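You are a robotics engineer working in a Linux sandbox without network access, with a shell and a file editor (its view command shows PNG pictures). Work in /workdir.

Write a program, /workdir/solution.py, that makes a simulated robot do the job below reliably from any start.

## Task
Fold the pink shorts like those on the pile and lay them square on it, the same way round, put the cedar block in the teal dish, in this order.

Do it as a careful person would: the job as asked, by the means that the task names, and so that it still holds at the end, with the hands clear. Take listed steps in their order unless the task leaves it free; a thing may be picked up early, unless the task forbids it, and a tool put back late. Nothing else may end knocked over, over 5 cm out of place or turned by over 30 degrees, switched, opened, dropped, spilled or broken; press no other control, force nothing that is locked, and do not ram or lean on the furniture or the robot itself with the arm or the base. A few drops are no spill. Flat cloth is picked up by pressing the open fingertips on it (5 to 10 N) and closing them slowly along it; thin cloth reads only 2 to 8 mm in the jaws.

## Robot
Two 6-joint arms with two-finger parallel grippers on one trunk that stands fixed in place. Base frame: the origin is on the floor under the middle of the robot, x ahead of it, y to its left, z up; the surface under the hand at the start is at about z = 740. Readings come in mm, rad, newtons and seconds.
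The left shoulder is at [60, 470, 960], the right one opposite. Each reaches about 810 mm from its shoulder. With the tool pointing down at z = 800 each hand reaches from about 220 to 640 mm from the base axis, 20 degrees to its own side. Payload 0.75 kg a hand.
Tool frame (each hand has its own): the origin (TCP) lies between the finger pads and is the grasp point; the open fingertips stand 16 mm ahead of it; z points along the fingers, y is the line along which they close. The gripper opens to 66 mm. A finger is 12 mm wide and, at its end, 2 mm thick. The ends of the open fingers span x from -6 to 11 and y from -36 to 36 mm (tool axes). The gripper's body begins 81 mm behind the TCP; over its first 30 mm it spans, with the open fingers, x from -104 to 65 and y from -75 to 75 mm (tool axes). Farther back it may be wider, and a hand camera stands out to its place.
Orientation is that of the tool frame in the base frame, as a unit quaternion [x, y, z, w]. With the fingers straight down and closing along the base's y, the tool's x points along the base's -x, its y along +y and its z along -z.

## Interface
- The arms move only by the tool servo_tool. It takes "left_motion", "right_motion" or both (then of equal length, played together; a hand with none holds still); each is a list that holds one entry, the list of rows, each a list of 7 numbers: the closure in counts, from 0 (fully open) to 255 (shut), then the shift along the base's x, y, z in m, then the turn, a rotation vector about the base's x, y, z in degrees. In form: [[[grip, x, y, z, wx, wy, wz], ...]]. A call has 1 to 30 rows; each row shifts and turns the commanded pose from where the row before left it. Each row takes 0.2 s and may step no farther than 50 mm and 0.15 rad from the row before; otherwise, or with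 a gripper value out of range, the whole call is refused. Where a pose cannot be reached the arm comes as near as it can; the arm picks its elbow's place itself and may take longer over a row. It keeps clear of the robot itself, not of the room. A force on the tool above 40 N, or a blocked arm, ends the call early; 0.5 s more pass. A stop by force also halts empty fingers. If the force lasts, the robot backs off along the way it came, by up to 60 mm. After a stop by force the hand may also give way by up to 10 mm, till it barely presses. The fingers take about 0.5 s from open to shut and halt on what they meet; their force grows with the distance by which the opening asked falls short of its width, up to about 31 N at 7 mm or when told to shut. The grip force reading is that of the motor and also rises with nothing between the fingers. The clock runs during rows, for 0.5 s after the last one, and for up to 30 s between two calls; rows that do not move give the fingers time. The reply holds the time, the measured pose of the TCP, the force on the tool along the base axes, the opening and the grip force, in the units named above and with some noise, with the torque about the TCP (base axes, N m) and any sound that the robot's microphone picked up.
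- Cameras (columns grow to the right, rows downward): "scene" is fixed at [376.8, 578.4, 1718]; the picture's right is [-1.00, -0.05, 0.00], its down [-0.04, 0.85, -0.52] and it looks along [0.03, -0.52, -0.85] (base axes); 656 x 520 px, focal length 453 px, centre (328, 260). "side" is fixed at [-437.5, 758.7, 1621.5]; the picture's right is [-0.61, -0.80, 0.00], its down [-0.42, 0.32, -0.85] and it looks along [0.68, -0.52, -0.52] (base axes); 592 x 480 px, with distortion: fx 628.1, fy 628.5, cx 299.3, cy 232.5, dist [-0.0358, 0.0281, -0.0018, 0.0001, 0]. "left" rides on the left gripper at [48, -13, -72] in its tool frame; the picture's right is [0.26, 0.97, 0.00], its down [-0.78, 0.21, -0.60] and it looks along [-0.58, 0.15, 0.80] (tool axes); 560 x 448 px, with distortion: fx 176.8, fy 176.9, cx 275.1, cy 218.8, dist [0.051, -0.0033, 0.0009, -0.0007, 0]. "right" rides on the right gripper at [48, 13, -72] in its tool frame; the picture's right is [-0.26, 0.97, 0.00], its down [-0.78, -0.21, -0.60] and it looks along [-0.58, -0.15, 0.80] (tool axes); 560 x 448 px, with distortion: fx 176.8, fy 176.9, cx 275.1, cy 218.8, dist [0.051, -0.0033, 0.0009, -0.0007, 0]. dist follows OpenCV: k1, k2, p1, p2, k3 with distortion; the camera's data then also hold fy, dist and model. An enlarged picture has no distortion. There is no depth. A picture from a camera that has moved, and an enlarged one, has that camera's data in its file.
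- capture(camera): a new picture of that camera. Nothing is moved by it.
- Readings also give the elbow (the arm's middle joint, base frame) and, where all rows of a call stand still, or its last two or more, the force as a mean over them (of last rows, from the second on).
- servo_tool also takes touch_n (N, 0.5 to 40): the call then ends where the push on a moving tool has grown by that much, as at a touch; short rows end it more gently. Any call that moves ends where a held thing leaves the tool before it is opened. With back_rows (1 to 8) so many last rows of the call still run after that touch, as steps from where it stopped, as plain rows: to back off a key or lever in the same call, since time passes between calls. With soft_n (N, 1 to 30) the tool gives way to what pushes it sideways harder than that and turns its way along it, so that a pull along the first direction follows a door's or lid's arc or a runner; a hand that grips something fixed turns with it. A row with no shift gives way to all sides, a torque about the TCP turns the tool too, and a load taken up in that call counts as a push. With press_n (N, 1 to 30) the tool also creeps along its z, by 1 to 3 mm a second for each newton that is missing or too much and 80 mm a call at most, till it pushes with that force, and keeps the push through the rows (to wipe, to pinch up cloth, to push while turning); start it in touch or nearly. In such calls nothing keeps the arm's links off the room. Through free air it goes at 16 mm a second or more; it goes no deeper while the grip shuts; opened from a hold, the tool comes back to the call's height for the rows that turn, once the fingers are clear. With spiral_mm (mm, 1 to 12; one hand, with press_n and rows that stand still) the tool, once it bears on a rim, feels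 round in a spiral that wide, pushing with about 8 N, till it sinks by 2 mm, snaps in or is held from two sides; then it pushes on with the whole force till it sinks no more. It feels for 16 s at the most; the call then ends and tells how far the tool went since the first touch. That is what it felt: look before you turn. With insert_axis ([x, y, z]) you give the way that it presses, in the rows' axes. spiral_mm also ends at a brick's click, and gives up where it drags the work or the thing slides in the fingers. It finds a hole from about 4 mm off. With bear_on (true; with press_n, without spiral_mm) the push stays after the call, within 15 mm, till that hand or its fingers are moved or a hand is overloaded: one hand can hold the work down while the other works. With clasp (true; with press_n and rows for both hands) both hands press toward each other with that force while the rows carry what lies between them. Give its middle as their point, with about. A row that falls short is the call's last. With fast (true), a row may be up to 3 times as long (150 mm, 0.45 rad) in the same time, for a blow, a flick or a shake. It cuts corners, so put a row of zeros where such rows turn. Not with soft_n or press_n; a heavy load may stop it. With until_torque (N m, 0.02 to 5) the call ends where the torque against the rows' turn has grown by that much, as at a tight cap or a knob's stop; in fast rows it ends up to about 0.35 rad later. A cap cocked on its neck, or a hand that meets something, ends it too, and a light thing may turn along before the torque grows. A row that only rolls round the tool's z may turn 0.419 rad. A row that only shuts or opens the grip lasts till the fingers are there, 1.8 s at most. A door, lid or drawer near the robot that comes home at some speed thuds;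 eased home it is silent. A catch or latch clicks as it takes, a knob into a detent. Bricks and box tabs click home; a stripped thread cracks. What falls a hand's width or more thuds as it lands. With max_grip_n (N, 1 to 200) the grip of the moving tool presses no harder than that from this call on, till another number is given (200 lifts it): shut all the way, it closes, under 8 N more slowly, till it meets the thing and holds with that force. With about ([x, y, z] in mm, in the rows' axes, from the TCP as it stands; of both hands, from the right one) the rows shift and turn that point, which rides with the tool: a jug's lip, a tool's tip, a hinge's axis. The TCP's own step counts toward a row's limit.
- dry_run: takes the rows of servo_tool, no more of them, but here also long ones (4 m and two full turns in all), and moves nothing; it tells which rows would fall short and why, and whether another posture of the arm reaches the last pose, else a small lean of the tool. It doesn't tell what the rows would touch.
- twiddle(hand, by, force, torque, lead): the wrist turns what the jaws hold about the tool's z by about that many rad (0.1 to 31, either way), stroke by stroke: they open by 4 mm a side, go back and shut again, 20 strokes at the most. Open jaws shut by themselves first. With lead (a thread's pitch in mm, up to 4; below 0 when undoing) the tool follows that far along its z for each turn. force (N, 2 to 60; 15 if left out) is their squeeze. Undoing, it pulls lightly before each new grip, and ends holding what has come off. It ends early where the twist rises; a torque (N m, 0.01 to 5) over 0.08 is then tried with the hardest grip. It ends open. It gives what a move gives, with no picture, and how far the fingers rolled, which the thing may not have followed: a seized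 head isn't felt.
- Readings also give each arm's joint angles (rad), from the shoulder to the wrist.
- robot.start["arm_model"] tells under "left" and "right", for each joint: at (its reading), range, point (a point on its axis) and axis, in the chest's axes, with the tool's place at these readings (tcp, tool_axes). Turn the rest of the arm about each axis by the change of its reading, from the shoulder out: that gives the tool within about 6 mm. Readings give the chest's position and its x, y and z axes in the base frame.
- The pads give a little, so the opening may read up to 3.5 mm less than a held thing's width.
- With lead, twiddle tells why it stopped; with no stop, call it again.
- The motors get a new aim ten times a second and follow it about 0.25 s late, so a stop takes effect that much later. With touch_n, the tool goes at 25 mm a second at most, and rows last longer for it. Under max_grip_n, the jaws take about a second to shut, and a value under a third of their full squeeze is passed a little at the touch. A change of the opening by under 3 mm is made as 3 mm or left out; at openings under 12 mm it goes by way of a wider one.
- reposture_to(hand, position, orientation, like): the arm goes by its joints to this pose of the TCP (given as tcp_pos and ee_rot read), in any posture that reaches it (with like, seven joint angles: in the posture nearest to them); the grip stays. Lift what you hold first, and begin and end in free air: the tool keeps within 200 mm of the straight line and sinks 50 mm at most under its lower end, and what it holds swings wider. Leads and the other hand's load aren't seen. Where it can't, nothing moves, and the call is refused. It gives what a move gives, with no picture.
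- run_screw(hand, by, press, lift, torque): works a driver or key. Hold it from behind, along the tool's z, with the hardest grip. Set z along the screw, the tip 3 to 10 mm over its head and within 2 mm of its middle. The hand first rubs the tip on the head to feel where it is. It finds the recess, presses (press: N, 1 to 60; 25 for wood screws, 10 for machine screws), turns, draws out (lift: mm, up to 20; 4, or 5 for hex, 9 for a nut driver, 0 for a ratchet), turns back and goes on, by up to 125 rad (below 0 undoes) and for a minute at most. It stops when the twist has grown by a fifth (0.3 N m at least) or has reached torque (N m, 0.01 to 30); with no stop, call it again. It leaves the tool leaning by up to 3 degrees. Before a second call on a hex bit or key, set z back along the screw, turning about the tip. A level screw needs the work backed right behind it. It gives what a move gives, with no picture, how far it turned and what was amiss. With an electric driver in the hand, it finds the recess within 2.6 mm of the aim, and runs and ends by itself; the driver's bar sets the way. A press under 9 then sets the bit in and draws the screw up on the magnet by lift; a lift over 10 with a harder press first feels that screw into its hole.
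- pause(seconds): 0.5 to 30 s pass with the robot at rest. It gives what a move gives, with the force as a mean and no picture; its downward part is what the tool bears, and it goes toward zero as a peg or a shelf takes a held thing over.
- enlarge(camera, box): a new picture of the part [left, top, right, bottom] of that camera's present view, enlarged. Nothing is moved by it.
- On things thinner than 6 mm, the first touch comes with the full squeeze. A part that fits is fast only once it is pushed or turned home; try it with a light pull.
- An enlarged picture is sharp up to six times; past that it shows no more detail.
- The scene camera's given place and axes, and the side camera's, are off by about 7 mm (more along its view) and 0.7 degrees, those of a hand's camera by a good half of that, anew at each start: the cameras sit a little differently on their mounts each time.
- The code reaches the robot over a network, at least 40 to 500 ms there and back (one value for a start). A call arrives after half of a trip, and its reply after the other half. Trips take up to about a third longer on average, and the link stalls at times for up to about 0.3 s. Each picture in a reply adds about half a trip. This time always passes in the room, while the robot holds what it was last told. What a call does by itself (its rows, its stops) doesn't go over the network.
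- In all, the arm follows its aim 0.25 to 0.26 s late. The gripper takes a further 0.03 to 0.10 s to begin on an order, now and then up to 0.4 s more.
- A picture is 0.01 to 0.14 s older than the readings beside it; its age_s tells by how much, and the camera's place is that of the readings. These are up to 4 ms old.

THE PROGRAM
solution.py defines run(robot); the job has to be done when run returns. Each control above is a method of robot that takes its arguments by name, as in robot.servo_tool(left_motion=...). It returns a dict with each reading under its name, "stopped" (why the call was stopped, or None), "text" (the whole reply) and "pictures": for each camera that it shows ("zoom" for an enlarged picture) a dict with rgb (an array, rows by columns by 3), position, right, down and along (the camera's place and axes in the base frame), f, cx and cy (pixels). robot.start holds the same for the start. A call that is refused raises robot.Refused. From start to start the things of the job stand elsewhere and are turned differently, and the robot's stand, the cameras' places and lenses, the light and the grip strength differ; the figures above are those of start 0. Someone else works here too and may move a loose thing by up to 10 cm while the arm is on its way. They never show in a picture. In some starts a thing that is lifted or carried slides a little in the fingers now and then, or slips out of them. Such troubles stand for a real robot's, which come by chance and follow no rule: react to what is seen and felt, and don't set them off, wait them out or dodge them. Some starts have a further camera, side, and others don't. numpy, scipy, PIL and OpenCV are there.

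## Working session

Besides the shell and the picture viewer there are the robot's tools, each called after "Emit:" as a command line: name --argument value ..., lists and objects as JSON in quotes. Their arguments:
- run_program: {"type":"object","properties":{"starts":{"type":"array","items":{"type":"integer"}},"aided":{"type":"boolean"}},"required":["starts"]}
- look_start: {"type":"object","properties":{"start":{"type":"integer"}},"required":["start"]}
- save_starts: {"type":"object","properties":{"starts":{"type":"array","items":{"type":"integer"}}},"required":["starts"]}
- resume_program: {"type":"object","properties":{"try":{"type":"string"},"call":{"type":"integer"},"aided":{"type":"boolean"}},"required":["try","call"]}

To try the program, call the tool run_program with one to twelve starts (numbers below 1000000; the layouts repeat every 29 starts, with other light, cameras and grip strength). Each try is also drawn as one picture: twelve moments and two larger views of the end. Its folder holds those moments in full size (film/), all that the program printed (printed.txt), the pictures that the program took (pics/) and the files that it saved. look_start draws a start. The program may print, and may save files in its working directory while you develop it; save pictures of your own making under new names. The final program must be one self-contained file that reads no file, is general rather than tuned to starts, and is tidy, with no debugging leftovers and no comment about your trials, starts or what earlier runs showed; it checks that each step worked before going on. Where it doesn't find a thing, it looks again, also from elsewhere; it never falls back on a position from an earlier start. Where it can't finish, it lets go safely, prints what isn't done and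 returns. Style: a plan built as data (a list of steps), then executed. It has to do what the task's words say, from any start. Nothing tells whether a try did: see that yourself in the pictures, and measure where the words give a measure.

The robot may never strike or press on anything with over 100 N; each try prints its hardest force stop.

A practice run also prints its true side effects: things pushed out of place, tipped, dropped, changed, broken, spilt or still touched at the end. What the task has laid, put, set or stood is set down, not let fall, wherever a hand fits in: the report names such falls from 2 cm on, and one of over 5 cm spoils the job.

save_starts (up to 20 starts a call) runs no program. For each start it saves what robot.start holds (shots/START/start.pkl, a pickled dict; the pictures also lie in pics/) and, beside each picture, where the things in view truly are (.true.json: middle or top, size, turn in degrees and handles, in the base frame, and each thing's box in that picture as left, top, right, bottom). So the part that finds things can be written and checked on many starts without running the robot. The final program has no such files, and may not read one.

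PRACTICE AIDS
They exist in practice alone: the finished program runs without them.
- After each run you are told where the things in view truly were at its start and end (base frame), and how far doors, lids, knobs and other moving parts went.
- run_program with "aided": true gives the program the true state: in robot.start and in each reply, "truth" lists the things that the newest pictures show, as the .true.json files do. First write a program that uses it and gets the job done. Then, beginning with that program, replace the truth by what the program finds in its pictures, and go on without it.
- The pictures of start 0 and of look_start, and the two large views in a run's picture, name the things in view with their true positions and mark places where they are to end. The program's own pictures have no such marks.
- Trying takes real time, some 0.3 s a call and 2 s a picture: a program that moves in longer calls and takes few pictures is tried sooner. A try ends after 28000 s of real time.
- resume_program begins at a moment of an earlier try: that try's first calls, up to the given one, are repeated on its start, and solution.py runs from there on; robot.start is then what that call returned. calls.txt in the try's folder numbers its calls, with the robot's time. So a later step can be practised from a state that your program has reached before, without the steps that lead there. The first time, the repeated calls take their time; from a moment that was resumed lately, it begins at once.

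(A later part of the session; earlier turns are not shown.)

```bash
cd /workdir; cat dev/p3.py
```

```text
# ---------------------------------------------------------------- the job

class Failed(Exception):
    """A step that cannot be made good."""


CLOTH = TABLE + 2
NEAR_PINCH, FAR_PINCH = 62 - LENGTH, -48.0      # where the middle line is taken, in the shorts' frame
HOME = {LEFT: (np.array([340.0, 420.0, 1020.0]), attitude(), OPEN), RIGHT: (np.array([340.0, -420.0, 1020.0]), attitude(), OPEN)}
SURVEY = {LEFT: (np.array([330.0, 210.0, 1060.0]), attitude(), OPEN), RIGHT: (np.array([330.0, -210.0, 1060.0]), attitude(), OPEN)}
LONGEST_PUSH, RELAY = 190.0, (410.0, 0.0)
T = dict(squeeze=28, tilt=2.5, first1=66, left=2, shift=20, keep=0.5, rho=150, depth=10, depth1=12, inward=110, bias=-3, taut=2, outer=240, phi=3.5,
         taut2=-3, spread=55, open1=22, iron1=45, first=36, far=325, iron2=15, open2=26, pitch=45, last=4, low=22, lean=12, level=9)


def inward(tip, yaw):
    """The upright attitude, leaning away from the robot's trunk as far as it takes to clear it."""
    return attitude(yaw, -np.clip((300 - tip[0]) / 3.5, 0, 18))


class Job:
    def __init__(self, robot):
        self.arms = Arms(robot)
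        self.eyes = Eyes(robot, self.arms)
        self.shorts = self.work_place = self.line = self.spots = self.span = self.drawn_in = None
        self.pile = self.pile_home = self.under = self.dish = None

    def survey(self):
        self.arms.move(SURVEY)
        self.shorts = self.eyes.calibrate(SHORTS)
        if self.shorts is None:
            return False
        self.dish = self.look_for(DISH, LEFT, here=True)
        self.work_place = Frame(0.75 * Frame(*self.shorts[:3]).at(NEAR_PINCH, 0)[0] + 49, 44, 6)
        return True

    def look_elsewhere(self):
        for hand in HANDS:
            SURVEY[hand][0][:] += [25, 0, -20]
        return True

    # ---- folding the shorts in half

    def slide(self, frames, u, aparts):
        """Bear on both halves of the flat shorts, u along them, and lead the hands from frame to frame."""
        arms = self.arms
        way = [{hand: (frame.at(u, v, CLOTH), inward(frame.at(u, abs(v)), frame.yaw))
                for hand, v in ((LEFT, left), (RIGHT, -right))} for frame, (left, right) in zip(frames, aparts)]
        arms.move({hand: (tip + 110 * UP, tool, OPEN) for hand, (tip, tool) in way[0].items()})
        slid = arms.press(way[0], depth=9)
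        if slid:
            extra = {hand: arms.aim(hand)[0] - way[0][hand][0] for hand in HANDS}
            slid = arms.move({hand: (tip + extra[hand], tool) for hand, (tip, tool) in way[1].items()}, step=14)
        arms.move(arms.shifted(HANDS, [10, 0, 50]))
        return slid

    def see_flat(self):
        self.arms.move(SURVEY)
        self.shorts = self.eyes.sight(SHORTS, HANDS)
        if self.shorts is None:
            raise Failed("the flat shorts are not to be seen")
        shorts = Frame(*self.shorts[:3])
        return Frame(*shorts.at(NEAR_PINCH, 0)[:2], shorts.yaw)

    def centre_shorts(self):
        """Slide the shorts to where both hands reach their middle line."""
        shorts, goal = Frame(*self.shorts[:3]), self.work_place
        self.slide([Frame(*shorts.at(NEAR_PINCH, 0)[:2], shorts.yaw), goal], 180, [(180, 180), (184, 184)])
        now = self.see_flat()
        return abs(now.x - goal.x) < 35 and abs(now.y - goal.y) < 32 and abs(now.yaw - goal.yaw) < 8

    def join_legs(self):
        """Slide the legs inward till their inner edges meet."""
        shorts = Frame(*self.shorts[:3])
        near = Frame(*shorts.at(NEAR_PINCH, 0)[:2], shorts.yaw)
        gaps = np.array([side * pink_extent(self.eyes.pictures, near, np.arange(-10, 11, 5), side * np.arange(130, -20, -1.5), TABLE + 4)
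                         for side in (1, -1)])
        note("n:", f"gaps {gaps};")
        return self.slide([near, near], 26, [gaps + 128, (T["inward"],) * 2])

    @staticmethod
    def middle_spots(near, far):
        """The hands on the middle line. The right one is canted, so that the left leg cannot slip under its finger."""
        line = Frame(near[0], near[1], heading(far - near))
        near_tool = turn(T["tilt"], line.u) * inward(near, line.yaw)
        far_tool = within_reach(LEFT, far - 12 * UP, attitude(line.yaw), line.v, UP, ratio=1.7, limits=(46, 18))
        return {RIGHT: (near, within_reach(RIGHT, near, near_tool, line.v, line.u, limits=(8, 3))), LEFT: (far, far_tool)}

    @staticmethod
    def leg_edges(pictures, line):
        return np.array([side * pink_extent(pictures, line, np.arange(-15, 80, 5), side * np.arange(120, 370, 2), TABLE + 6)
                         for side in (1, -1)])

    def take_middle(self):
        """Pinch the middle line at both ends, and raise the near end to see that both legs come with it."""
        arms, shorts = self.arms, Frame(*self.shorts[:3])
        spots = self.middle_spots(shorts.at(NEAR_PINCH, 0, CLOTH), shorts.at(FAR_PINCH, 0, CLOTH))
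        arms.move({LEFT: (spots[LEFT][0] + [-70, 60, 150], spots[LEFT][1]),
                   RIGHT: (spots[RIGHT][0] + [15, -25, 130], spots[RIGHT][1])})
        pose = self.eyes.sight(JOINED, HANDS)
        if pose is None:
            raise Failed("the shorts are not to be seen with their legs together")
        seam = JOINED.place(pose, [(u, 0, 2) for u in np.arange(FAR_PINCH, -150, -3)])
        far = seam[np.argmax(np.linalg.norm((seam - SHOULDER[LEFT])[:, :2], axis=1) < 702)]
        near = JOINED.place(pose, (NEAR_PINCH, 0, 2))
        line = Frame(near[0], near[1], heading(far - near))
        near = line.at(max(0, 228 - near[0]), find_slit(self.eyes.pictures[1], line) or 0.0, CLOTH)
        self.line = line = Frame(near[0], near[1], line.yaw)
        edges = self.leg_edges(self.eyes.pictures, line)
        self.spots = self.middle_spots(near + (T["bias"] + T.pop("spoil", 0)) * line.v, far - 3 * line.v)
        note("n:", f"tilt {T['tilt']} first {T['first1']}")
        if not arms.pinch(self.spots, T["depth1"], T["first1"]):
            raise Failed("the middle line of the shorts is out of reach")
        self.span = np.linalg.norm(arms.tip(LEFT) - arms.tip(RIGHT)) + T["taut"]
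        arms.move(self.carry(at_height(near + [15, 0, 0], 850), at_height(far, 772)), step=25)
        self.drawn_in = edges - self.leg_edges(self.eyes.look(HANDS), line)
        note("n:", f"retreat {self.drawn_in};")
        note("snap", "test")
        return self.drawn_in.min() >= max(15, 0.4 * self.drawn_in.max()) and arms.holding(HANDS)

    def spread_legs(self):
        """Lay down what was pinched, toward the leg that stayed behind, and slide the legs apart again."""
        arms, line = self.arms, self.line
        side = 1 if self.drawn_in[0] < self.drawn_in[1] else -1
        near, far = (self.spots[hand] for hand in (RIGHT, LEFT))

        def beside(aside, height):
            tip = near[0] + aside * side * line.v + height * UP
            return {RIGHT: (tip, within_reach(RIGHT, tip, near[1], line.u, line.v))}

        arms.move({LEFT: (far[0] - 8 * UP, far[1])}, step=25)
        arms.grip([LEFT], OPEN)
        arms.move(arms.lifted([LEFT], 100 * UP), {LEFT: HOME[LEFT]})
        arms.move(beside(20, 10), step=25)
        arms.grip([RIGHT], 24.0)
        arms.move(beside(65, 14), beside(65, 120), step=20)
        self.slide([line, self.work_place], 26, [(115, 115), 115 + np.clip(self.drawn_in, 0, 60) + T["spread"]])
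        note("snap", "spread")
        self.see_flat()
        return True

    def carry(self, near, far, left_roll=0.0, right_roll=0.0):
        """The waypoint that holds the middle line taut from near toward far."""
        near, far = np.array(near, float), np.array(far, float)
        far = near + self.span * (far - near) / np.linalg.norm(far - near)
        now = Frame(0, 0, heading(far - near))
        return {hand: (tip, within_reach(hand, tip, turn(-roll, now.u) * turn(now.yaw - self.line.yaw) * self.spots[hand][1], now.u, now.v))
                for hand, tip, roll in ((LEFT, far, left_roll), (RIGHT, near, right_roll))}

    def halve(self):
        """Lift till the halves hang together, lay them down sideways and stroke the pinched ridge flat."""
        arms, carry = self.arms, self.carry
        near, far = (self.spots[hand][0] for hand in (RIGHT, LEFT))
        start = np.array([(255, -200, 1003), (565, -85, 940)], float)
        end = np.array([(255, 178, TABLE + 14), (620, min(205, self.dish[1] - 125), TABLE + 14)], float)
        arms.move(carry(at_height(near + [20, 0, 0], 920), at_height(far, 880)),
                  carry(at_height(near + [25, 0, 0], 1045), at_height(far, 975), 22),
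                  carry(*(start + [0, 0, 35]), 45, 20), step=35)
        note("snap", "hang")
        if not arms.holding(HANDS):
            raise Failed("the shorts slipped from the fingers")
        arms.move(*(carry(*(start + share * (end - start)), left, right) for share, left, right in
                    ((0, 45, 20), (0.3, 45, 20), (0.6, 35, 15), (0.85, 28, 0), (1, 24, 0))), step=44)
        arms.grip(HANDS, T["open1"])
        arms.move(carry(*(end + [[0, T["iron1"], 2], [0, 0.7 * T["iron1"], 6]]), 24, 0), step=20)
        arms.move(arms.lifted(HANDS, [0, -15, 110]))
        return True

    def see_halved(self):
        self.arms.move({LEFT: (np.array([370.0, 230.0, 1060.0]), attitude(), OPEN),
                        RIGHT: (np.array([350.0, -400.0, 1080.0]), attitude(), OPEN)})
        self.shorts = self.eyes.sight(HALVED, [LEFT])
        return self.shorts is not None

    # ---- sliding the pile

    def see_pile(self, near):
        """Look down on the pile; once the shorts lie on it, they show where it is."""
        for aside in ([-10, 0], [50, 60], [20, -80]):
            self.arms.move({RIGHT: (np.array([*np.add([near.x, near.y], aside), 1080.0]), attitude(), OPEN)})
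            pose = self.eyes.sight(PILE if self.under is None else PACKET, [RIGHT], least=0.3)
            if pose is not None:
                self.pile = Frame(*pose[:3])
                if self.under is not None:
                    self.pile = Frame(*self.pile.at(self.under.x, self.under.y)[:2], self.pile.yaw + self.under.yaw)
                return
        raise Failed("the pile is not to be seen")

    def shove(self, goal):
        """One push toward goal with the shut fingers, on the place of the pile's side that also turns it as needed."""
        arms, pile = self.arms, self.pile
        way = np.array([goal.x - pile.x, goal.y - pile.y, goal.yaw - pile.yaw])
        way /= np.ceil(abs(way[1]) / LONGEST_PUSH)
        middle = Frame(0, 0, pile.yaw + way[2] / 2)
        ahead, across = middle.local(way)
        ahead, side = np.clip(ahead, *np.array([-0.45, 0.45]) * abs(across)), -np.sign(across)
        end = Frame(*Frame(pile.x, pile.y, middle.yaw).at(ahead, across)[:2], pile.yaw + way[2])
        u = (T["rho"] ** 2 * np.radians(way[2]) + side * 155 * ahead) / across
        u = np.clip(u, max(-85, 250 - pile.at(0, side * 155)[0]), 90 if side > 0 else 40)
        v = 162.0 if side > 0 else -10 + np.interp(u, PILE.corners[[0, -1, -2], 0], PILE.corners[[0, -1, -2], 1])
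        note("n:", f"shove {np.round([pile.x, pile.y, pile.yaw], 1)} way {way.round(1)} u {u:.0f};")

        def point(share, clear, height):
            frame = Frame(*(np.array([pile.x, pile.y, pile.yaw]) * (1 - share) + np.array([end.x, end.y, end.yaw]) * share))
            tip = frame.at(u, v + side * clear, height)
            tool = turn(np.clip((300 - tip[0]) / 3.5, 0, 18), frame.v) * attitude(frame.yaw + 90, -side * T["lean"])
            return {RIGHT: (tip, within_reach(RIGHT, tip, tool, frame.v, frame.u), 0.0)}

        height = level = TABLE + T["level"]
        share, going = 0.0, arms.move(point(0, 32, level + 150), point(0, 32, level + 15), point(0, 30, level + 3), point(0, 14, level + 3), step=40)
        while going and share < 1:
            height = arms.aim(RIGHT)[0][2] + 0.5 * (level - arms.tip(RIGHT)[2])
            share += 1 / 3
            going = arms.move(point(min(share, 1), -5, height), step=20)
        arms.move(arms.lifted([RIGHT], 25 * side * end.v + 10 * UP), arms.lifted([RIGHT], 40 * side * end.v + 150 * UP))
        self.see_pile(end)

    def move_pile(self, goal, tolerance):
        for _ in range(5):
            if abs(goal.y - self.pile.y) < tolerance:
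                return True
            self.shove(goal)
        return False

    def fetch_pile(self):
        """Slide the pile to where both hands reach over it."""
        self.see_pile(Frame(360, -460, 0))
        home = self.pile_home = self.pile
        x = min(420, home.x + 0.25 * abs(home.y + 200))
        goal = Frame(x, 0, np.interp(x, [360, 420], [4, 11]))
        clear = goal.local(HALVED.place(self.shorts, HALVED.points))[:, 1].min() - 14 - PILE_SIZE[1] / 2
        goal.y = np.clip(clear / goal.v[1], -250, -200)
        note("goal", [goal.x, goal.y, goal.yaw])
        return self.move_pile(goal, 24)

    def return_pile(self):
        """Slide the pile back, leaving a gap between it and the robot's trunk."""
        home = self.pile_home
        self.move_pile(Frame(max(home.x, min(345, home.x + 25)), home.y, home.yaw), 16)
        return np.hypot(self.pile.x - home.x, self.pile.y - home.y) < 45 and abs(self.pile.yaw - home.yaw) < 25

    # ---- folding the shorts across, onto the pile

    @staticmethod
    def across(frame, tips, pitch=0.0):
        """The waypoint with both hands on a line across the frame, closing along its u."""
        tilt = turn(-pitch, frame.v)
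        return {hand: (tip, within_reach(hand, tip, tilt * tool, frame.v, tilt.apply(frame.u), ratio=1.5)) for hand, tool, tip in
                zip(HANDS, (attitude(frame.yaw - 90, 36), attitude(frame.yaw + 90)), tips)}

    def measure_pile(self):
        """See the pile with the hands in the posture in which they will lay the shorts on it."""
        pile = self.pile
        self.arms.move(self.across(pile, [pile.at(0, 190, 930), pile.at(0, -60, 930)]))
        pose = self.eyes.sight(PILE, HANDS, near=(pile.x, pile.y, 130))
        if pose is not None:
            self.pile, self.over_pile = Frame(*pose), dict(self.arms.offset)
        return pose is not None

    def take_across(self):
        """Pinch both layers of the halved shorts on the line where they are to fold."""
        arms, shorts, cross = self.arms, Frame(*self.shorts[:3]), T["shift"] - PILE_SIZE[0]
        arms.move(self.across(shorts, [shorts.at(cross, 30, 900), shorts.at(cross, -230, 900)]))
        self.shorts = self.eyes.sight(HALVED, HANDS)
        if self.shorts is None:
            raise Failed("the halved shorts are not to be seen")
        shorts = Frame(*self.shorts[:3])
        self.fold_edge = shorts.local(HALVED.place(self.shorts, [(0, 0, 0), (cross, -17, 0)]))[:, 1]
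        self.line = line = Frame(*shorts.at(cross + 140 * np.radians(T["phi"]), 0)[:2], shorts.yaw - T["phi"])
        self.inset = getattr(self, "inset", 27) + 15
        spots = self.across(line, line.at(np.zeros(2), np.array([self.fold_edge[1] - self.inset, -T["outer"]]), CLOTH))
        spots[RIGHT] = (spots[RIGHT][0], within_reach(RIGHT, spots[RIGHT][0], attitude(line.yaw + 90), line.u, line.v, ratio=9))
        if arms.pinch(spots, T["depth"], T["first"]) and arms.holding(HANDS):
            return True
        arms.grip(HANDS, OPEN)
        arms.move(arms.lifted(HANDS, 80 * UP))
        return False

    def lay_on_pile(self):
        """Lift till both ends hang, draw them over the pile from its far edge, and stroke the pinched ridge flat."""
        arms, line, pile = self.arms, self.line, self.pile
        ridge = 29 + (OPEN - T["first"]) / 2
        taken = np.array([line.local(arms.tip(hand))[1] for hand in HANDS]) + np.array([0.5, -0.5]) * T["taut2"]
        left_edge = (PILE_SIZE[1] - self.fold_edge.max()) / 2 + T['left']

        def over(ahead, height, pitch):
            frame = Frame(*pile.at(ahead - PILE_SIZE[0] / 2, 0)[:2], pile.yaw - T["phi"] * T["keep"])
            return self.across(frame, frame.at(np.zeros(2), left_edge + taken, PILE_TOP + height), pitch)

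        arms.move(self.across(line, line.at(np.zeros(2), taken, 800)), step=25)
        note("snap", "test2")
        arms.move(self.across(line, line.at(np.zeros(2), taken, 1090 - ridge), 25), step=35)
        arms.offset.update(self.over_pile)
        far, pitch, hang, last = T["far"], T["pitch"], PILE_SIZE[0] - T["shift"] + 6 - ridge, ridge + T["last"]
        arms.move(over(far - 25, hang + 55, pitch), over(far, hang + 20, pitch), step=35)
        note("snap", "hang2")
        if not arms.holding(HANDS):
            raise Failed("the shorts slipped from the fingers")
        arms.move(over(far - 5, hang - 20, pitch), over(0.5 * (far + last), 0.5 * hang, pitch * 0.8),
                  over(last + 20, T["low"] + 12, 15), over(last, T["low"], 10), step=30)
        note("snap", "laid2")
        arms.grip(HANDS, T["open2"])
        arms.move(over(last - ridge - T["iron2"], T["low"] + 2, -10), step=20)
        arms.move({**arms.lifted([LEFT], [0, 55, 75]), **arms.lifted([RIGHT], 100 * UP)})
        return True

    def see_packet(self):
        pile = self.pile
        self.arms.move({LEFT: (np.array([300.0, 420.0, 1000.0]), attitude(), OPEN),
                        RIGHT: (np.array([pile.x - 60, pile.y + 10, 1100.0]), attitude(8, -8), OPEN)})
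        note("snap", "end")
        pose = self.eyes.sight(PACKET, [RIGHT], near=(pile.x, pile.y, 80), least=0.2)
        if pose is not None:
            self.under = Frame(*Frame(*pose[:3]).local([pile.x, pile.y]), pile.yaw - pose[2])
        return pose is not None

    # ---- the block

    def look_for(self, shape, hand, near=None, here=False):
        """Find a small thing with this hand's camera, from above where it was last seen or else from the hand's side."""
        side = np.sign(SHOULDER[hand][1])
        views = [(470, 400 * side, 1020), (430, 150 * side, 1050), (480, 560 * side, 980)]
        first = [self.arms.aim(hand)[0]] if here else [] if near is None else [(min(near[0] - 60, 520), near[1], 960)]
        for view in first + views:
            self.arms.move({hand: reachable(hand, np.array(view, float), attitude())})
            pose = self.eyes.find(shape, self.eyes.look([hand]))
            if pose is not None:
                return pose
        raise Failed(f"the {shape.colour} thing is not to be seen")

    @staticmethod
    def block_grasp(hand, block, least_lean=0.0):
        """The yaw and lean with which this hand can close across the block's width, or None."""
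        yaws, leans = np.meshgrid(np.add.outer([0, 180], [0, -8, 8, -15, 15]).ravel(), np.arange(least_lean, max(least_lean, 30) + 1, 3.0))
        options = sorted((lean + 1.5 * abs((yaw + 90) % 180 - 90), (block[2] + yaw + 180) % 360 - 180, lean)
                         for yaw, lean in zip(yaws.ravel(), leans.ravel()))
        return next(((yaw, lean) for _, yaw, lean in options if abs(yaw - heading(block[:2] - SHOULDER[hand][:2])) < 110 and
                     all(room(hand, at_height(block, z), attitude(yaw, lean).as_matrix()) > 6 for z in (TABLE, TABLE + 70))), None)

    @staticmethod
    def pointing(hand, spot):
        """The yaw and least lean with which this hand reaches out to a spot on the table."""
        yaw = heading(spot[:2] - SHOULDER[hand][:2])
        return yaw, next((lean for lean in range(0, 46, 3) if room(hand, at_height(spot, TABLE + 30), attitude(yaw, lean).as_matrix()) > 8), 45)

    def hover(self, hand, shape, pose, tool):
        """Bring the hand over a small thing and look again; returns where it is now, or None if it has been moved."""
        tip = at_height(pose, TABLE + 110) + 60 * tool.apply(-UP) * [1, 1, 0]
        self.arms.move({hand: (tip, tool)})
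        pictures = self.eyes.look([hand])
        seen = self.eyes.find(shape, pictures, near=(*pose[:2], 160))
        if seen is None or np.linalg.norm(seen[:2] - pose[:2]) > 25:
            return None
        self.eyes.correct_hands(pictures)
        return seen

    def draw_block(self, hand, block):
        """Bear on the block and slide it toward the hand's shoulder."""
        arms = self.arms
        yaw, lean = self.pointing(hand, block)
        arms.grip([hand], OPEN)
        block = self.hover(hand, BLOCK, block, attitude(yaw, lean))
        if block is not None:
            arms.press({hand: (at_height(block, BLOCK.top), attitude(yaw, lean), 8.0)}, depth=7)
            way = np.linalg.norm(block[:2] - SHOULDER[hand][:2]) - 560
            arms.move(arms.shifted([hand], turn(yaw).apply([-np.clip(way, 25, 110), 0, 0])), step=15)
            arms.move(arms.shifted([hand], 90 * UP))

    def take_block(self, hand, block, least_lean):
        """Grip the block; returns the lean of the hand if it holds it, else None."""
        arms = self.arms
        grasp = self.block_grasp(hand, block, least_lean)
        if grasp is None:
            return self.draw_block(hand, block)
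        arms.grip([hand], OPEN)
        block = self.hover(hand, BLOCK, block, attitude(*grasp))
        grasp = None if block is None else self.block_grasp(hand, block, least_lean)
        if grasp is None:
            return None
        tool = attitude(*grasp)
        spot = at_height(block, TABLE + 8) + 6 * tool.apply(UP) * [1, 1, 0]
        above = {hand: (spot + 32 * UP, tool)}
        arms.move({hand: (spot + 80 * UP, tool)}, above)
        lower = arms.settle(above)[hand][0] - (32 + 0.5 * (arms.tip(hand)[2] - above[hand][0][2])) * UP
        if arms.move({hand: (lower, tool)}, step=12) and arms.tip(hand)[2] < TABLE + 17:
            if arms.grip([hand], 0.0, max_grip_n=25) and 28 < arms.width(hand) < 42:
                self.held_at = arms.tip(hand)[2] - TABLE
                return grasp[1]
        arms.grip([hand], OPEN)
        arms.move(arms.shifted([hand], 90 * UP))
        return None

    def set_block(self, hand, spot, tool):
        arms = self.arms
        above = {hand: (spot + (self.held_at + 35) * UP + 6 * tool.apply(UP) * [1, 1, 0], tool)}
        if arms.move(above) and arms.width(hand) > 28:
            arms.move({hand: (arms.settle(above)[hand][0] - 37 * UP, tool)}, step=12)
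        if not arms.grip([hand], 54):
            arms.grip([hand], 54)
        arms.move(arms.shifted([hand], 60 * UP - 40 * tool.apply(UP)))

    def deliver_block(self):
        """The right hand brings the block to the middle of the table, the left one takes it on to the dish."""
        arms, block = self.arms, None
        for _ in range(10):
            hand = RIGHT if block is None or block[1] < -130 else LEFT
            arms.move({other: HOME[other] for other in HANDS if other != hand})
            block = self.look_for(BLOCK, hand, block)
            if np.abs(Frame(*self.dish).local(block)).max() < 38:
                return True
            if hand != (RIGHT if block[1] < -130 else LEFT):
                continue
            lean = self.take_block(hand, block, 15.0 if hand == RIGHT else self.pointing(LEFT, self.dish)[1])
            if lean is None:
                continue
            carried = arms.move(arms.shifted([hand], 50 * UP))
            if hand == RIGHT:
                corner = self.pile.at(PILE_SIZE[0] / 2 + 55, PILE_SIZE[1] / 2 + 55, TABLE + 55)
                if carried and block[1] < corner[1]:
                    tool = within_reach(hand, corner, attitude(self.pointing(hand, corner)[0], lean), turn(25).apply([0, 1, 0]), UP)
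                    carried = arms.move({hand: (corner, tool)})
                spot, tool = at_height(RELAY, TABLE), attitude(-10, lean)
            else:
                tool = attitude(self.pointing(hand, self.dish)[0], lean)
                dish = self.hover(hand, DISH, self.dish, tool) if carried else self.dish
                self.dish = self.look_for(DISH, hand, self.dish) if dish is None else dish
                yaw, least = self.pointing(hand, self.dish)
                spot, tool = at_height(self.dish, TABLE + 4), attitude(yaw, max(lean, least))
            if carried and arms.width(hand) > 28:
                self.set_block(hand, spot, tool)
                block = spot
            else:
                arms.move(arms.shifted([hand], 60 * UP))
                block = arms.tip(hand)
        return False

    # ---- ending

    def clear_hands(self):
        """Lower what is still held, let go of it, and take the hands away."""
        arms = self.arms
        full = [hand for hand in HANDS if arms.opening[hand] == 0 and arms.holding([hand])]
        if full:
            arms.move({hand: reachable(hand, at_height(arms.aim(hand)[0], TABLE + 12), arms.aim(hand)[1]) for hand in full}, touch_n=25)
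            arms.grip(full, OPEN)
        arms.move({hand: arms.lifted([hand], max(0, 900 - arms.tip(hand)[2]) * UP)[hand] for hand in HANDS})
        return arms.move(HOME)


def run(robot):
    job = Job(robot)
    note("job", job)
    plan = [    # what is to be done, the step that does it and checks it, and what is done before it is tried again
        ("find the shorts and the dish", job.survey, [job.look_elsewhere]),
        ("slide the shorts within reach of both hands", job.centre_shorts, []),
        ("bring the legs together", job.join_legs, [job.see_flat]),
        ("take the shorts by their middle line", job.take_middle, [job.spread_legs, job.join_legs]),
        ("fold the shorts in half", job.halve, []),
        ("find the halved shorts", job.see_halved, []),
        ("slide the pile within reach of both hands", job.fetch_pile, []),
        ("measure the pile", job.measure_pile, []),
        ("take the shorts by their cross line", job.take_across, []),
        ("fold the shorts onto the pile", job.lay_on_pile, []),
        ("check the folded shorts", job.see_packet, []),
        ("slide the pile back to its place", job.return_pile, []),
        ("put the block in the dish", job.deliver_block, []),
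    ][:T.get("steps", 99)]
    try:
        while plan:
            _, step, remedies = plan[0]
            note("step", step.__name__)
            for tries_left in (2, 1, 0):
                if step():
                    break
                if not tries_left:
                    raise Failed("three tries did not do it")
                for remedy in remedies:
                    remedy()
            plan.pop(0)
        note("snap", "final")
    except (Failed, robot.Refused) as trouble:
        print(f"Stopped: {trouble}. Not done: " + "; ".join(name for name, _, _ in plan))
        note("snap", "failed")
    job.clear_hands()
```

```bash
cd /workdir; cat dev/mock.py; cat dev/sum.py; cat dev/mv.py; ls runs | tail -30; df -h /workdir | tail -1; nproc
```

```text
import sys; sys.path.insert(0,'/workdir/dev')
import numpy as np, geo, sol as m
from scipy.spatial.transform import Rotation as R
class Robot:
    class Refused(Exception): pass
    def __init__(s,i): s.start=geo.start(i); s.r={k:v for k,v in s.start.items()}; s.t=0
    def capture(s,camera): return s.start
    def servo_tool(s,**kw):
        r=dict(s.r); fr=sys._getframe(1)
        while fr.f_code.co_name in('move','grip','press','pinch'): fr=fr.f_back
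        for h in m.HANDS:
            if h+'_motion' in kw:
                p=np.array(r[h+'_tcp_pos']); Q=R.from_quat(r[h+'_ee_rot']); worst=(99,)
                rows=kw[h+'_motion'][0]; assert 1<=len(rows)<=30
                for row in rows:
                    assert np.linalg.norm(row[1:4])<=.05 and np.linalg.norm(row[4:])<=np.degrees(.15),(row,fr.f_lineno)
                    p=p+np.array(row[1:4])*1000; Q=R.from_rotvec(row[4:],degrees=True)*Q
                    g=m.room(h,p+Q.apply([0,0,16]),Q.as_matrix())
                    if g<worst[0]: worst=(g,p.round().tolist(),Q.apply([0,0,1]).round(2).tolist())
                if worst[0]<0: print('  reach',fr.f_code.co_name,fr.f_lineno,h,round(worst[0]),*worst[1:])
                if V: print(fr.f_code.co_name,fr.f_lineno,h,len(rows),p.round(),'z',Q.apply([0,0,1]).round(2),'y',Q.apply([0,1,0]).round(2))
                r[h+'_tcp_pos']=p.tolist(); r[h+'_ee_rot']=Q.as_quat().tolist(); r[h+'_grip_width']=max(66*(1-row[0]/255),getattr(s,'held',5))
        s.t+=len(rows)*.2+.8; s.r=r; return r
V=len(sys.argv)>1 and sys.argv[1]=='v'
for i in map(int,sys.argv[1+V:]):
    T=geo.fulltruth(i); S=T['pink shorts']['neck']; b=T.get('folded blue shorts') or T.get('folded yellow shorts') or dict(centre=[380,S[1]-490],yaw=-90); st={'pile':np.array([*b['centre'][:2],b['yaw']+90])}
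    def note(k,*a):
        if k=='job': st['job']=a[0]
    d=T.get('cedar block') or dict(centre=[700,-450],yaw=0); st['block']=np.array([*d['centre'][:2],d['yaw']])
    def find(self,shape,*a,**k):
        j=st['job']
        if shape is m.SHORTS: return np.array([*j.work_place.at(418,0)[:2],6.])
        if shape is m.JOINED: return np.array([*j.work_place.at(425,0)[:2],5,42,0,0,0.])
        if shape is m.HALVED: return np.array([668,215,0,0,0.])
        if shape in (): pass
        if shape is m.PILE or shape is m.PACKET: return st['pile'] if j.pile is None else np.array([j.pile.x,j.pile.y,j.pile.yaw])
        if shape is m.BLOCK: return st['block'].copy()
        d=T['teal dish']; return np.array([*(d.get('centre') or d['top'])[:2],d['yaw']])
    if 'sb' not in globals(): sb,db,tb=m.Job.set_block,m.Job.draw_block,m.Job.take_block
    def set_block(self,hand,spot,tool): sb(self,hand,spot,tool); st['block']=np.array([*spot[:2],m.heading(-tool.apply([1,0,0]))])
    def draw_block(self,hand,block): db(self,hand,block); st['block'][:2]=self.arms.tip(hand)[:2]; print('  drawn',block.round(),st['block'].round())
    def take_block(self,*a): r.held=36; return tb(self,*a)
    m.Job.set_block,m.Job.draw_block,m.Job.take_block=set_block,draw_block,take_block
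    if 'sh' not in globals(): sh=m.Job.see_pile
    def see_pile(self,near):
        if self.pile is not None: self.pile=near
        sh(self,near)
    m.Job.see_pile=see_pile
    m.note=note; m.Eyes.find=find; m.Eyes.calibrate=lambda s,x:np.array([S[0],S[1],0.]); m.Eyes.look=lambda s,h:[None]*2; m.Eyes.correct_hands=lambda s,p:0; m.find_slit=lambda *a:0; cnt=[0]
    def pe(p,f,u,v,z):
        if abs(v[0])>abs(v[-1]): return 27*np.sign(v[0])
        cnt[0]+=1; return v[80-20*(cnt[0]>6)*((cnt[0]-1)//2%2)]
    m.pink_extent=pe
    import os; m.T.update(eval(os.environ.get('T','{}'))) if hasattr(m,'T') else 0
    r=Robot(i); m.run(r); print('start',i,'time',round(r.t))
import sys,re,glob
run=sys.argv[1]; pats=sys.argv[2]
fs=sorted(glob.glob(f'/workdir/runs/{run}_start*/log.txt'),key=lambda f:int(f.split('start')[1].split('/')[0]))
for f in fs:
    s=f.split('start')[1].split('/')[0]
    if len(sys.argv)>3 and s not in sys.argv[3:]: continue
    out=[]; last=None
    for l in open(f).read().split('\n'):
        t=l.split()
        if not t: continue
        if 'w' in pats:
            w=[h+x for h,x in re.findall(r' ([lr])\[[^ ]* e[^ ]* F[^ ]* w=([\d.]+)',l) if float(x)<15]
            v=[float(x[1:]) for x in w]
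            if w and (t[1].startswith(('shut','pinch')) or not last or len(last)!=len(v) or max(abs(a-b) for a,b in zip(v,last))>.7): out.append(('| ' if t[1].startswith(('shut','pinch')) else '')+t[0]+':'+''.join(w)); last=v
        if '!' in pats and '!!' in l: out.append('<'+t[0]+' '+t[1]+re.sub(r'stopped in|approached as far as the arm can|; the commanded.*|out of reach','',l[l.index('!!')+2:])[:90]+'>')
        if '!' in pats and t[0]=='PRINT': out.append(l)
        if 'h' in pats and l.startswith(' SNAP halved'): out.append('HALVED '+' '.join(t[3:]))
        if 'g' in pats and l.startswith(' SNAP hang '): out.append('HANG '+' '.join(t[3:]))
        if 'r' in pats and l.startswith(' RESULT end'): out.append('RES '+' '.join(t[3:]))
        if 'j' in pats and l.startswith((' FIND JOINED',' gap')): out.append(' '.join(t[1:5] if t[0]=='FIND' else t[:2]))
        if 'p' in pats and l.startswith((' FIND PILE',' goal')): out.append(' '.join(t[2:6] if t[0]=='FIND' else t))
        if 'n' in pats and l.startswith(' n:'): out.append(l[3:])
    print(s,*out)
import sys,glob,cv2,json,numpy as np
sys.path.insert(0,'/workdir/dev')
from geo import *
import sol
# usage: mv.py view cols width run tags [starts]   view: scene/side/left/right (raw), top (scene from above), htop (right cam from above), ltop
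view,cols,W,run,tags=sys.argv[1],int(sys.argv[2]),int(sys.argv[3]),sys.argv[4],sys.argv[5].split(','); ims=[]
ds=sorted(glob.glob(f'/workdir/runs/{run}_start*'),key=lambda f:int(f.split('start')[1]))
cam={'top':'scene','half':'scene','pack':'right','spack':'scene','ltop':'left','rtop':'right'}.get(view,view)
for d in ds:
    s=d.split('start')[1]
    if len(sys.argv)>6 and s not in sys.argv[6:]: continue
    L=open(d+'/log.txt').read().split('\n'); st=json.load(open(d+'/state.json')); caps=[int(l.split()[0]) for l in open(d+'/calls.txt') if 'capture' in l or 'enlarge' in l]; al=[f for f in sorted(glob.glob(f'{d}/pics/*.png')) if '/000_' not in f]; fs=[(n,f) for n,f in zip(caps,al) if f.endswith(cam+'.png')]
    for tag in tags:
        n=int(tag) if tag.isdigit() else next((int(l.split()[2]) for l in L[::-1] if l.startswith(f' SNAP {tag} ')),None)
        if n is None: continue
        f=[f for k,f in fs if k<=n][-1]; p=load(f); im=p['rgb']; P=sol.Picture(cam,p,st['errors'][cam])
        def rect(F,u,v,z,s):
            U,V=np.meshgrid(np.arange(*u,-s),np.arange(*v,-s),indexing='ij'); uv=P.pixels(F.at(U,V,z)).astype(np.float32)
            return cv2.remap(p['rgb'],uv[...,0],uv[...,1],cv2.INTER_CUBIC)
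        if view in('top','ltop','rtop'): im=grid(rect(sol.Frame(0,0,0),(800,120),(480,-560),746,1.5),(120,800),(-560,480),1.5)
        elif view=='half': im=grid(rect(sol.Frame(0,0,0),(740,140),(300,-180),748,1),(140,740),(-180,300),1)
        elif view in('pack','spack'):
            t=[l for l in L if l.startswith(f' RESULT {tag} ')][-1].split(); im=rect(sol.Frame(*json.loads(t[-2]),float(t[-1])),(200,-200),(220,-220),783,.8); cv2.rectangle(im,(77,76),(473,424),(0,255,0),1)
        elif cam in('scene','side'):
            uv=project(p,np.array([[x,y,z] for x in(170,720) for y in(-480,330) for z in(740,950)]))
            lo=np.maximum(np.nanmin(uv,0),0).astype(int); hi=np.minimum(np.nanmax(uv,0),im.shape[1::-1]).astype(int); im=im[lo[1]:hi[1],lo[0]:hi[0]]
        H=int(W*(0.8 if view in('scene','side','left','right') else im.shape[0]/im.shape[1])); k=min(W/im.shape[1],H/im.shape[0])
        im=cv2.resize(im,None,fx=k,fy=k,interpolation=cv2.INTER_AREA if k<1 else cv2.INTER_CUBIC); o=np.zeros((H,W,3),np.uint8); o[:im.shape[0],:im.shape[1]]=im[:H,:W]
        cv2.putText(o,f'{s} {tag}',(4,H-6),0,0.55,(0,255,0),2); ims.append(o)
while len(ims)%cols: ims.append(ims[0]*0)
cv2.imwrite('/workdir/dev/v.png',np.vstack([np.hstack(ims[i:i+cols]) for i in range(0,len(ims),cols)])[...,::-1])
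021_start28
021_start3
021_start33
021_start37
021_start5
021_start7
022_start10
022_start19
022_start21
022_start23
022_start26
022_start28
022_start3
022_start33
022_start36
022_start37
022_start5
022_start7
023_start0
023_start10
023_start19
023_start21
023_start23
023_start26
023_start28
023_start3
023_start33
023_start37
023_start5
023_start7
/dev/vda        252G  5.3G   76G   7% /
2
```

```bash
cd /workdir; for s in 0 5 19 37; do echo == $s; awk '/STEP fetch_pile/,/STEP measure_pile/' runs/023_start$s/log.txt | grep -v -e SNAP -e RESULT | sed -e 's/ w=[^ ]* g=[^ ]*//' -e 's/ M\[[^ ]*//' -e 's/ tilt=[^ ]*//' | cut -c1-170; done
```

```text
== 0
STEP fetch_pile W=363
55 see_pile:667 t=56.9 r[353,-459,1079] e[3,1,-1] F[10,0,4] a[0.2,0.1,-0.2] 
 FIND PILE [304.7,-412.0,-1.7] err[-6.3,3.0,-0.7] 0.84 0.67 r[1.2,-0.2,-0.2,-1.7,-3.1,-4.4]off[-5,-2,-4]
 goal [357.7,-220.1,4.0]
 n: shove [ 304.7 -412.    -1.7] way [26.5 95.9  2.9] u -30;
59 shove:697 t=62.3 r[271,-576,756] e[1,1,4] F[3,-4,0] a[1.2,0.7,-0.1] 
60 shove:701 t=63.5 r[282,-534,754] e[1,-8,5] F[4,-10,4] a[0.7,0.4,-0.6] 
61 shove:701 t=64.4 r[295,-504,753] e[2,-10,7] F[3,-11,10] a[0.7,-0.1,-1.2] 
62 shove:701 t=65.4 r[309,-474,753] e[5,-11,8] F[-2,-12,26] a[0.6,-0.2,-1.2] 
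63 shove:702 t=67.0 r[302,-501,891] e[-2,2,-4] F[0,0,-6] a[1.5,1.5,0.2] 
64 see_pile:667 t=69.9 r[322,-317,1080] e[1,-1,0] F[-7,-3,-6] a[-0.4,-0.1,0.1] 
 FIND PILE [316.6,-310.4,7.8] err[-6.4,2.6,-0.2] 0.86 0.72 r[0.1,-0.1,-0.1,-0.9,-0.1,-2.3]off[0,-2,-3]
 n: shove [ 316.6 -310.4    7.8] way [41.1 90.3 -3.8] u -85;
68 shove:697 t=75.2 r[256,-477,758] e[2,0,6] F[3,0,4] a[0.9,0.2,0.1] 
69 shove:701 t=76.4 r[261,-435,755] e[3,-8,7] F[1,-9,20] a[0.7,0.2,-0.8] 
70 shove:701 t=77.4 r[261,-430,756] e[-3,-35,11] F[3,0,6] a[0.1,2.2,-0.8] !! stopped in row 2 (right hand): the force on the tool passed its limit at 41 N (t
71 shove:702 t=79.0 r[261,-467,899] e[-3,4,-7] F[0,1,-6] a[0.2,0.6,0.1] 
72 see_pile:667 t=81.9 r[336,-222,1076] e[0,0,-4] F[-8,-7,-6] a[-1.1,0.8,0.1] 
 FIND PILE [323.0,-266.0,7.4] err[-7.0,3.0,-0.6] 0.84 0.75 r[-0.3,0.1,-0.0,0.1,0.8,-1.7]off[2,-2,-3]
 n: shove [ 323.  -266.     7.4] way [34.7 45.9 -3.4] u -85;
76 shove:697 t=87.3 r[263,-440,754] e[4,-8,2] F[-1,-8,12] a[-0.4,-0.8,-1.0] 
77 shove:701 t=88.3 r[261,-406,753] e[2,-9,4] F[-5,-12,26] a[-0.3,-0.4,-0.5] 
78 shove:701 t=89.3 r[260,-398,752] e[-1,-17,5] F[-4,-7,18] a[-0.7,0.4,0.2] !! stopped in row 1 (right hand): the force on the tool passed its limit at 47 N (t
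79 shove:702 t=90.9 r[263,-439,897] e[1,0,-5] F[0,2,-7] a[0.2,0.7,-0.9] 
80 see_pile:667 t=93.8 r[329,-224,1078] e[1,-1,-2] F[-7,-6,-6] a[-1.3,0.4,-0.3] 
 FIND PILE [324.4,-236.1,5.8] err[-7.6,2.9,-0.2] 0.84 0.72 r[-0.3,0.1,0.1,-0.2,0.7,-1.6]off[2,-2,-3]
STEP measure_pile W=420
== 5
STEP fetch_pile W=402
55 see_pile:667 t=76.6 r[350,-460,1079] e[0,0,-1] F[9,0,6] a[-0.2,0.2,-0.3] 
 FIND PILE [300.6,-413.6,0.8] err[-9.4,3.4,-0.2] 0.81 0.71 r[-0.2,-0.5,-0.3,-2.7,0.4,-1.1]off[-1,2,-1]
 goal [354.0,-239.4,4.0]
 n: shove [ 300.6 -413.6    0.8] way [ 53.4 174.2   3.2] u -47;
59 shove:697 t=83.1 r[256,-580,757] e[0,-2,5] F[3,-3,2] a[1.2,0.0,-0.2] 
60 shove:701 t=84.8 r[275,-509,754] e[-1,-8,5] F[5,-8,4] a[0.9,0.2,-0.8] 
61 shove:701 t=86.5 r[301,-453,752] e[5,-9,6] F[2,-9,13] a[0.7,-0.7,-1.1] 
62 shove:701 t=88.0 r[316,-396,751] e[-1,-9,6] F[-9,-11,23] a[0.8,-0.0,-1.3] 
63 shove:702 t=89.9 r[315,-424,890] e[-5,3,-4] F[0,0,-8] a[1.1,1.1,0.1] 
64 see_pile:667 t=93.2 r[345,-239,1079] e[1,0,-1] F[-8,-8,-7] a[-0.7,-0.6,0.3] 
 FIND PILE [317.4,-234.7,15.4] err[-11.6,3.3,0.4] 0.88 0.71 r[-0.1,-0.0,-0.3,-1.2,0.9,-2.5]off[-1,5,0]
STEP measure_pile W=443
== 19
STEP fetch_pile W=432
55 see_pile:667 t=64.1 r[354,-457,1081] e[4,3,1] F[11,0,3] a[0.9,0.4,-0.0] 
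 FIND PILE [394.4,-549.3,6.6] err[3.4,-4.3,-0.4] 0.89 1.0 r[0.1,-1.2,-0.5,-3.6,0.7,-4.1]off[-3,-4,10]
 goal [420.0,-204.3,11.0]
 n: shove [ 394.4 -549.3    6.6] way [ 12.8 172.5   2.2] u -28;
59 shove:697 t=69.9 r[383,-714,751] e[-3,3,-1] F[6,-6,-3] a[1.4,1.9,0.3] 
60 shove:701 t=71.3 r[384,-639,748] e[-6,2,-3] F[10,-8,-8] a[1.4,2.3,0.1] 
61 shove:701 t=72.5 r[390,-583,749] e[-6,1,-3] F[10,-5,-6] a[1.1,2.2,0.2] 
62 shove:701 t=73.7 r[397,-528,750] e[-6,-2,-2] F[10,-4,-6] a[0.9,2.3,-0.3] 
63 shove:702 t=75.3 r[403,-561,897] e[-5,5,-5] F[1,0,-7] a[1.4,2.7,-0.1] 
64 see_pile:667 t=78.5 r[396,-376,1083] e[-1,1,3] F[-10,-2,-7] a[0.6,0.1,0.0] 
 FIND PILE [402.7,-369.6,9.2] err[2.7,-4.6,-0.8] 0.9 1.0 r[0.1,-1.0,-0.1,-3.7,0.7,-4.6]off[-3,-4,11]
 n: shove [ 402.7 -369.6    9.2] way [ 17.3 165.3   1.8] u -40;
68 shove:697 t=84.1 r[388,-536,758] e[-2,3,6] F[4,-2,2] a[0.8,1.5,-0.0] 
69 shove:701 t=85.6 r[394,-471,755] e[1,-7,7] F[5,-5,5] a[0.3,1.3,-0.9] 
70 shove:701 t=86.8 r[401,-422,754] e[0,-13,9] F[-6,-8,11] a[0.4,0.9,-1.4] 
71 shove:701 t=87.8 r[403,-418,753] e[-5,-64,11] F[3,0,-2] a[0.3,1.1,-2.9] !! stopped in row 3 (right hand): the force on the tool passed its limit at 40 N (t
72 shove:702 t=89.5 r[410,-457,894] e[-1,1,-9] F[1,1,-6] a[0.2,1.3,0.2] 
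73 see_pile:667 t=92.7 r[411,-205,1079] e[1,-1,-1] F[-12,-9,-8] a[-1.3,0.7,0.3] 
 FIND PILE [397.7,-256.0,17.2] err[1.7,-6.0,-0.8] 0.9 1.0 r[-0.1,-0.6,0.7,-1.1,2.2,-3.3]off[0,-1,11]
 n: shove [ 397.7 -256.    17.2] way [22.3 51.7 -6.2] u -85;
77 shove:697 t=98.7 r[365,-431,755] e[2,0,3] F[4,-1,3] a[0.3,-0.3,0.3] 
78 shove:701 t=99.8 r[360,-403,754] e[5,-8,5] F[6,-6,11] a[-0.0,-0.6,-1.0] 
79 shove:701 t=100.6 r[358,-386,753] e[6,-9,6] F[2,-6,16] a[-0.3,-0.7,-1.0] 
80 shove:701 t=101.6 r[357,-372,752] e[7,-13,8] F[0,-9,12] a[-0.1,-0.8,-1.8] 
81 shove:702 t=103.2 r[353,-399,890] e[-4,0,-4] F[1,1,-7] a[-0.2,0.8,0.4] 
82 see_pile:667 t=106.4 r[398,-210,1080] e[1,-2,0] F[-11,-9,-7] a[-1.4,0.5,0.1] 
 FIND PILE [396.5,-205.5,15.6] err[2.5,-4.5,-1.4] 0.89 0.98 r[-0.0,-0.6,0.7,-0.9,1.8,-3.8]off[0,0,11]
STEP measure_pile W=505
== 37
STEP fetch_pile W=390
55 see_pile:667 t=64.7 r[350,-460,1082] e[0,0,2] F[10,0,6] a[1.2,0.6,-0.2] 
 FIND PILE [332.4,-502.3,-5.3] err[-0.6,0.7,-1.3] 0.83 0.84 r[-1.4,-0.7,0.2,-2.9,2.1,3.3]off[7,-3,0]
 goal [408.0,-250.0,9.6]
 n: shove [ 332.4 -502.3   -5.3] way [ 37.8 126.1   7.5] u -19;
59 shove:697 t=70.5 r[295,-668,753] e[-3,-1,1] F[4,-5,-2] a[1.1,1.6,0.1] 
60 shove:701 t=72.1 r[315,-610,753] e[-4,-3,3] F[7,-7,-2] a[0.9,1.5,-0.2] 
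61 shove:701 t=73.4 r[336,-569,753] e[-2,-3,4] F[6,-6,-3] a[0.6,1.6,-0.1] 
62 shove:701 t=74.7 r[353,-529,753] e[-4,-4,7] F[-5,-5,8] a[0.4,1.2,-0.9] 
63 shove:702 t=76.5 r[354,-557,896] e[-4,7,0] F[-1,1,-6] a[1.2,2.5,0.2] 
64 see_pile:667 t=79.6 r[360,-378,1081] e[0,-1,1] F[-8,-2,-6] a[0.6,0.4,0.0] 
 FIND PILE [367.3,-374.2,2.3] err[0.3,-0.2,-0.7] 0.89 0.92 r[-1.0,-0.3,0.0,-2.6,1.7,-0.2]off[4,-1,1]
 n: shove [ 367.3 -374.2    2.3] way [ 40.6 124.2   7.3] u -45;
68 shove:697 t=85.5 r[326,-541,757] e[-3,-1,5] F[4,-1,2] a[0.7,1.4,0.5] 
69 shove:701 t=87.0 r[343,-487,755] e[-5,-7,7] F[-7,-3,8] a[0.7,1.3,-0.5] 
70 shove:701 t=88.6 r[364,-453,753] e[-4,-13,8] F[-13,-8,23] a[0.4,1.2,-1.7] 
71 shove:701 t=90.0 r[388,-411,752] e[0,-11,9] F[-9,-8,16] a[0.2,0.8,-1.2] 
72 shove:702 t=91.7 r[386,-437,888] e[-8,2,-6] F[-1,0,-5] a[0.5,2.9,0.3] 
73 see_pile:667 t=95.0 r[397,-250,1080] e[-1,0,0] F[-9,-6,-8] a[0.6,0.2,0.1] 
 FIND PILE [392.1,-252.9,14.2] err[1.1,1.1,0.2] 0.89 0.98 r[-0.5,0.1,-0.1,-1.0,1.5,-1.0]off[3,1,2]
STEP measure_pile W=439
```

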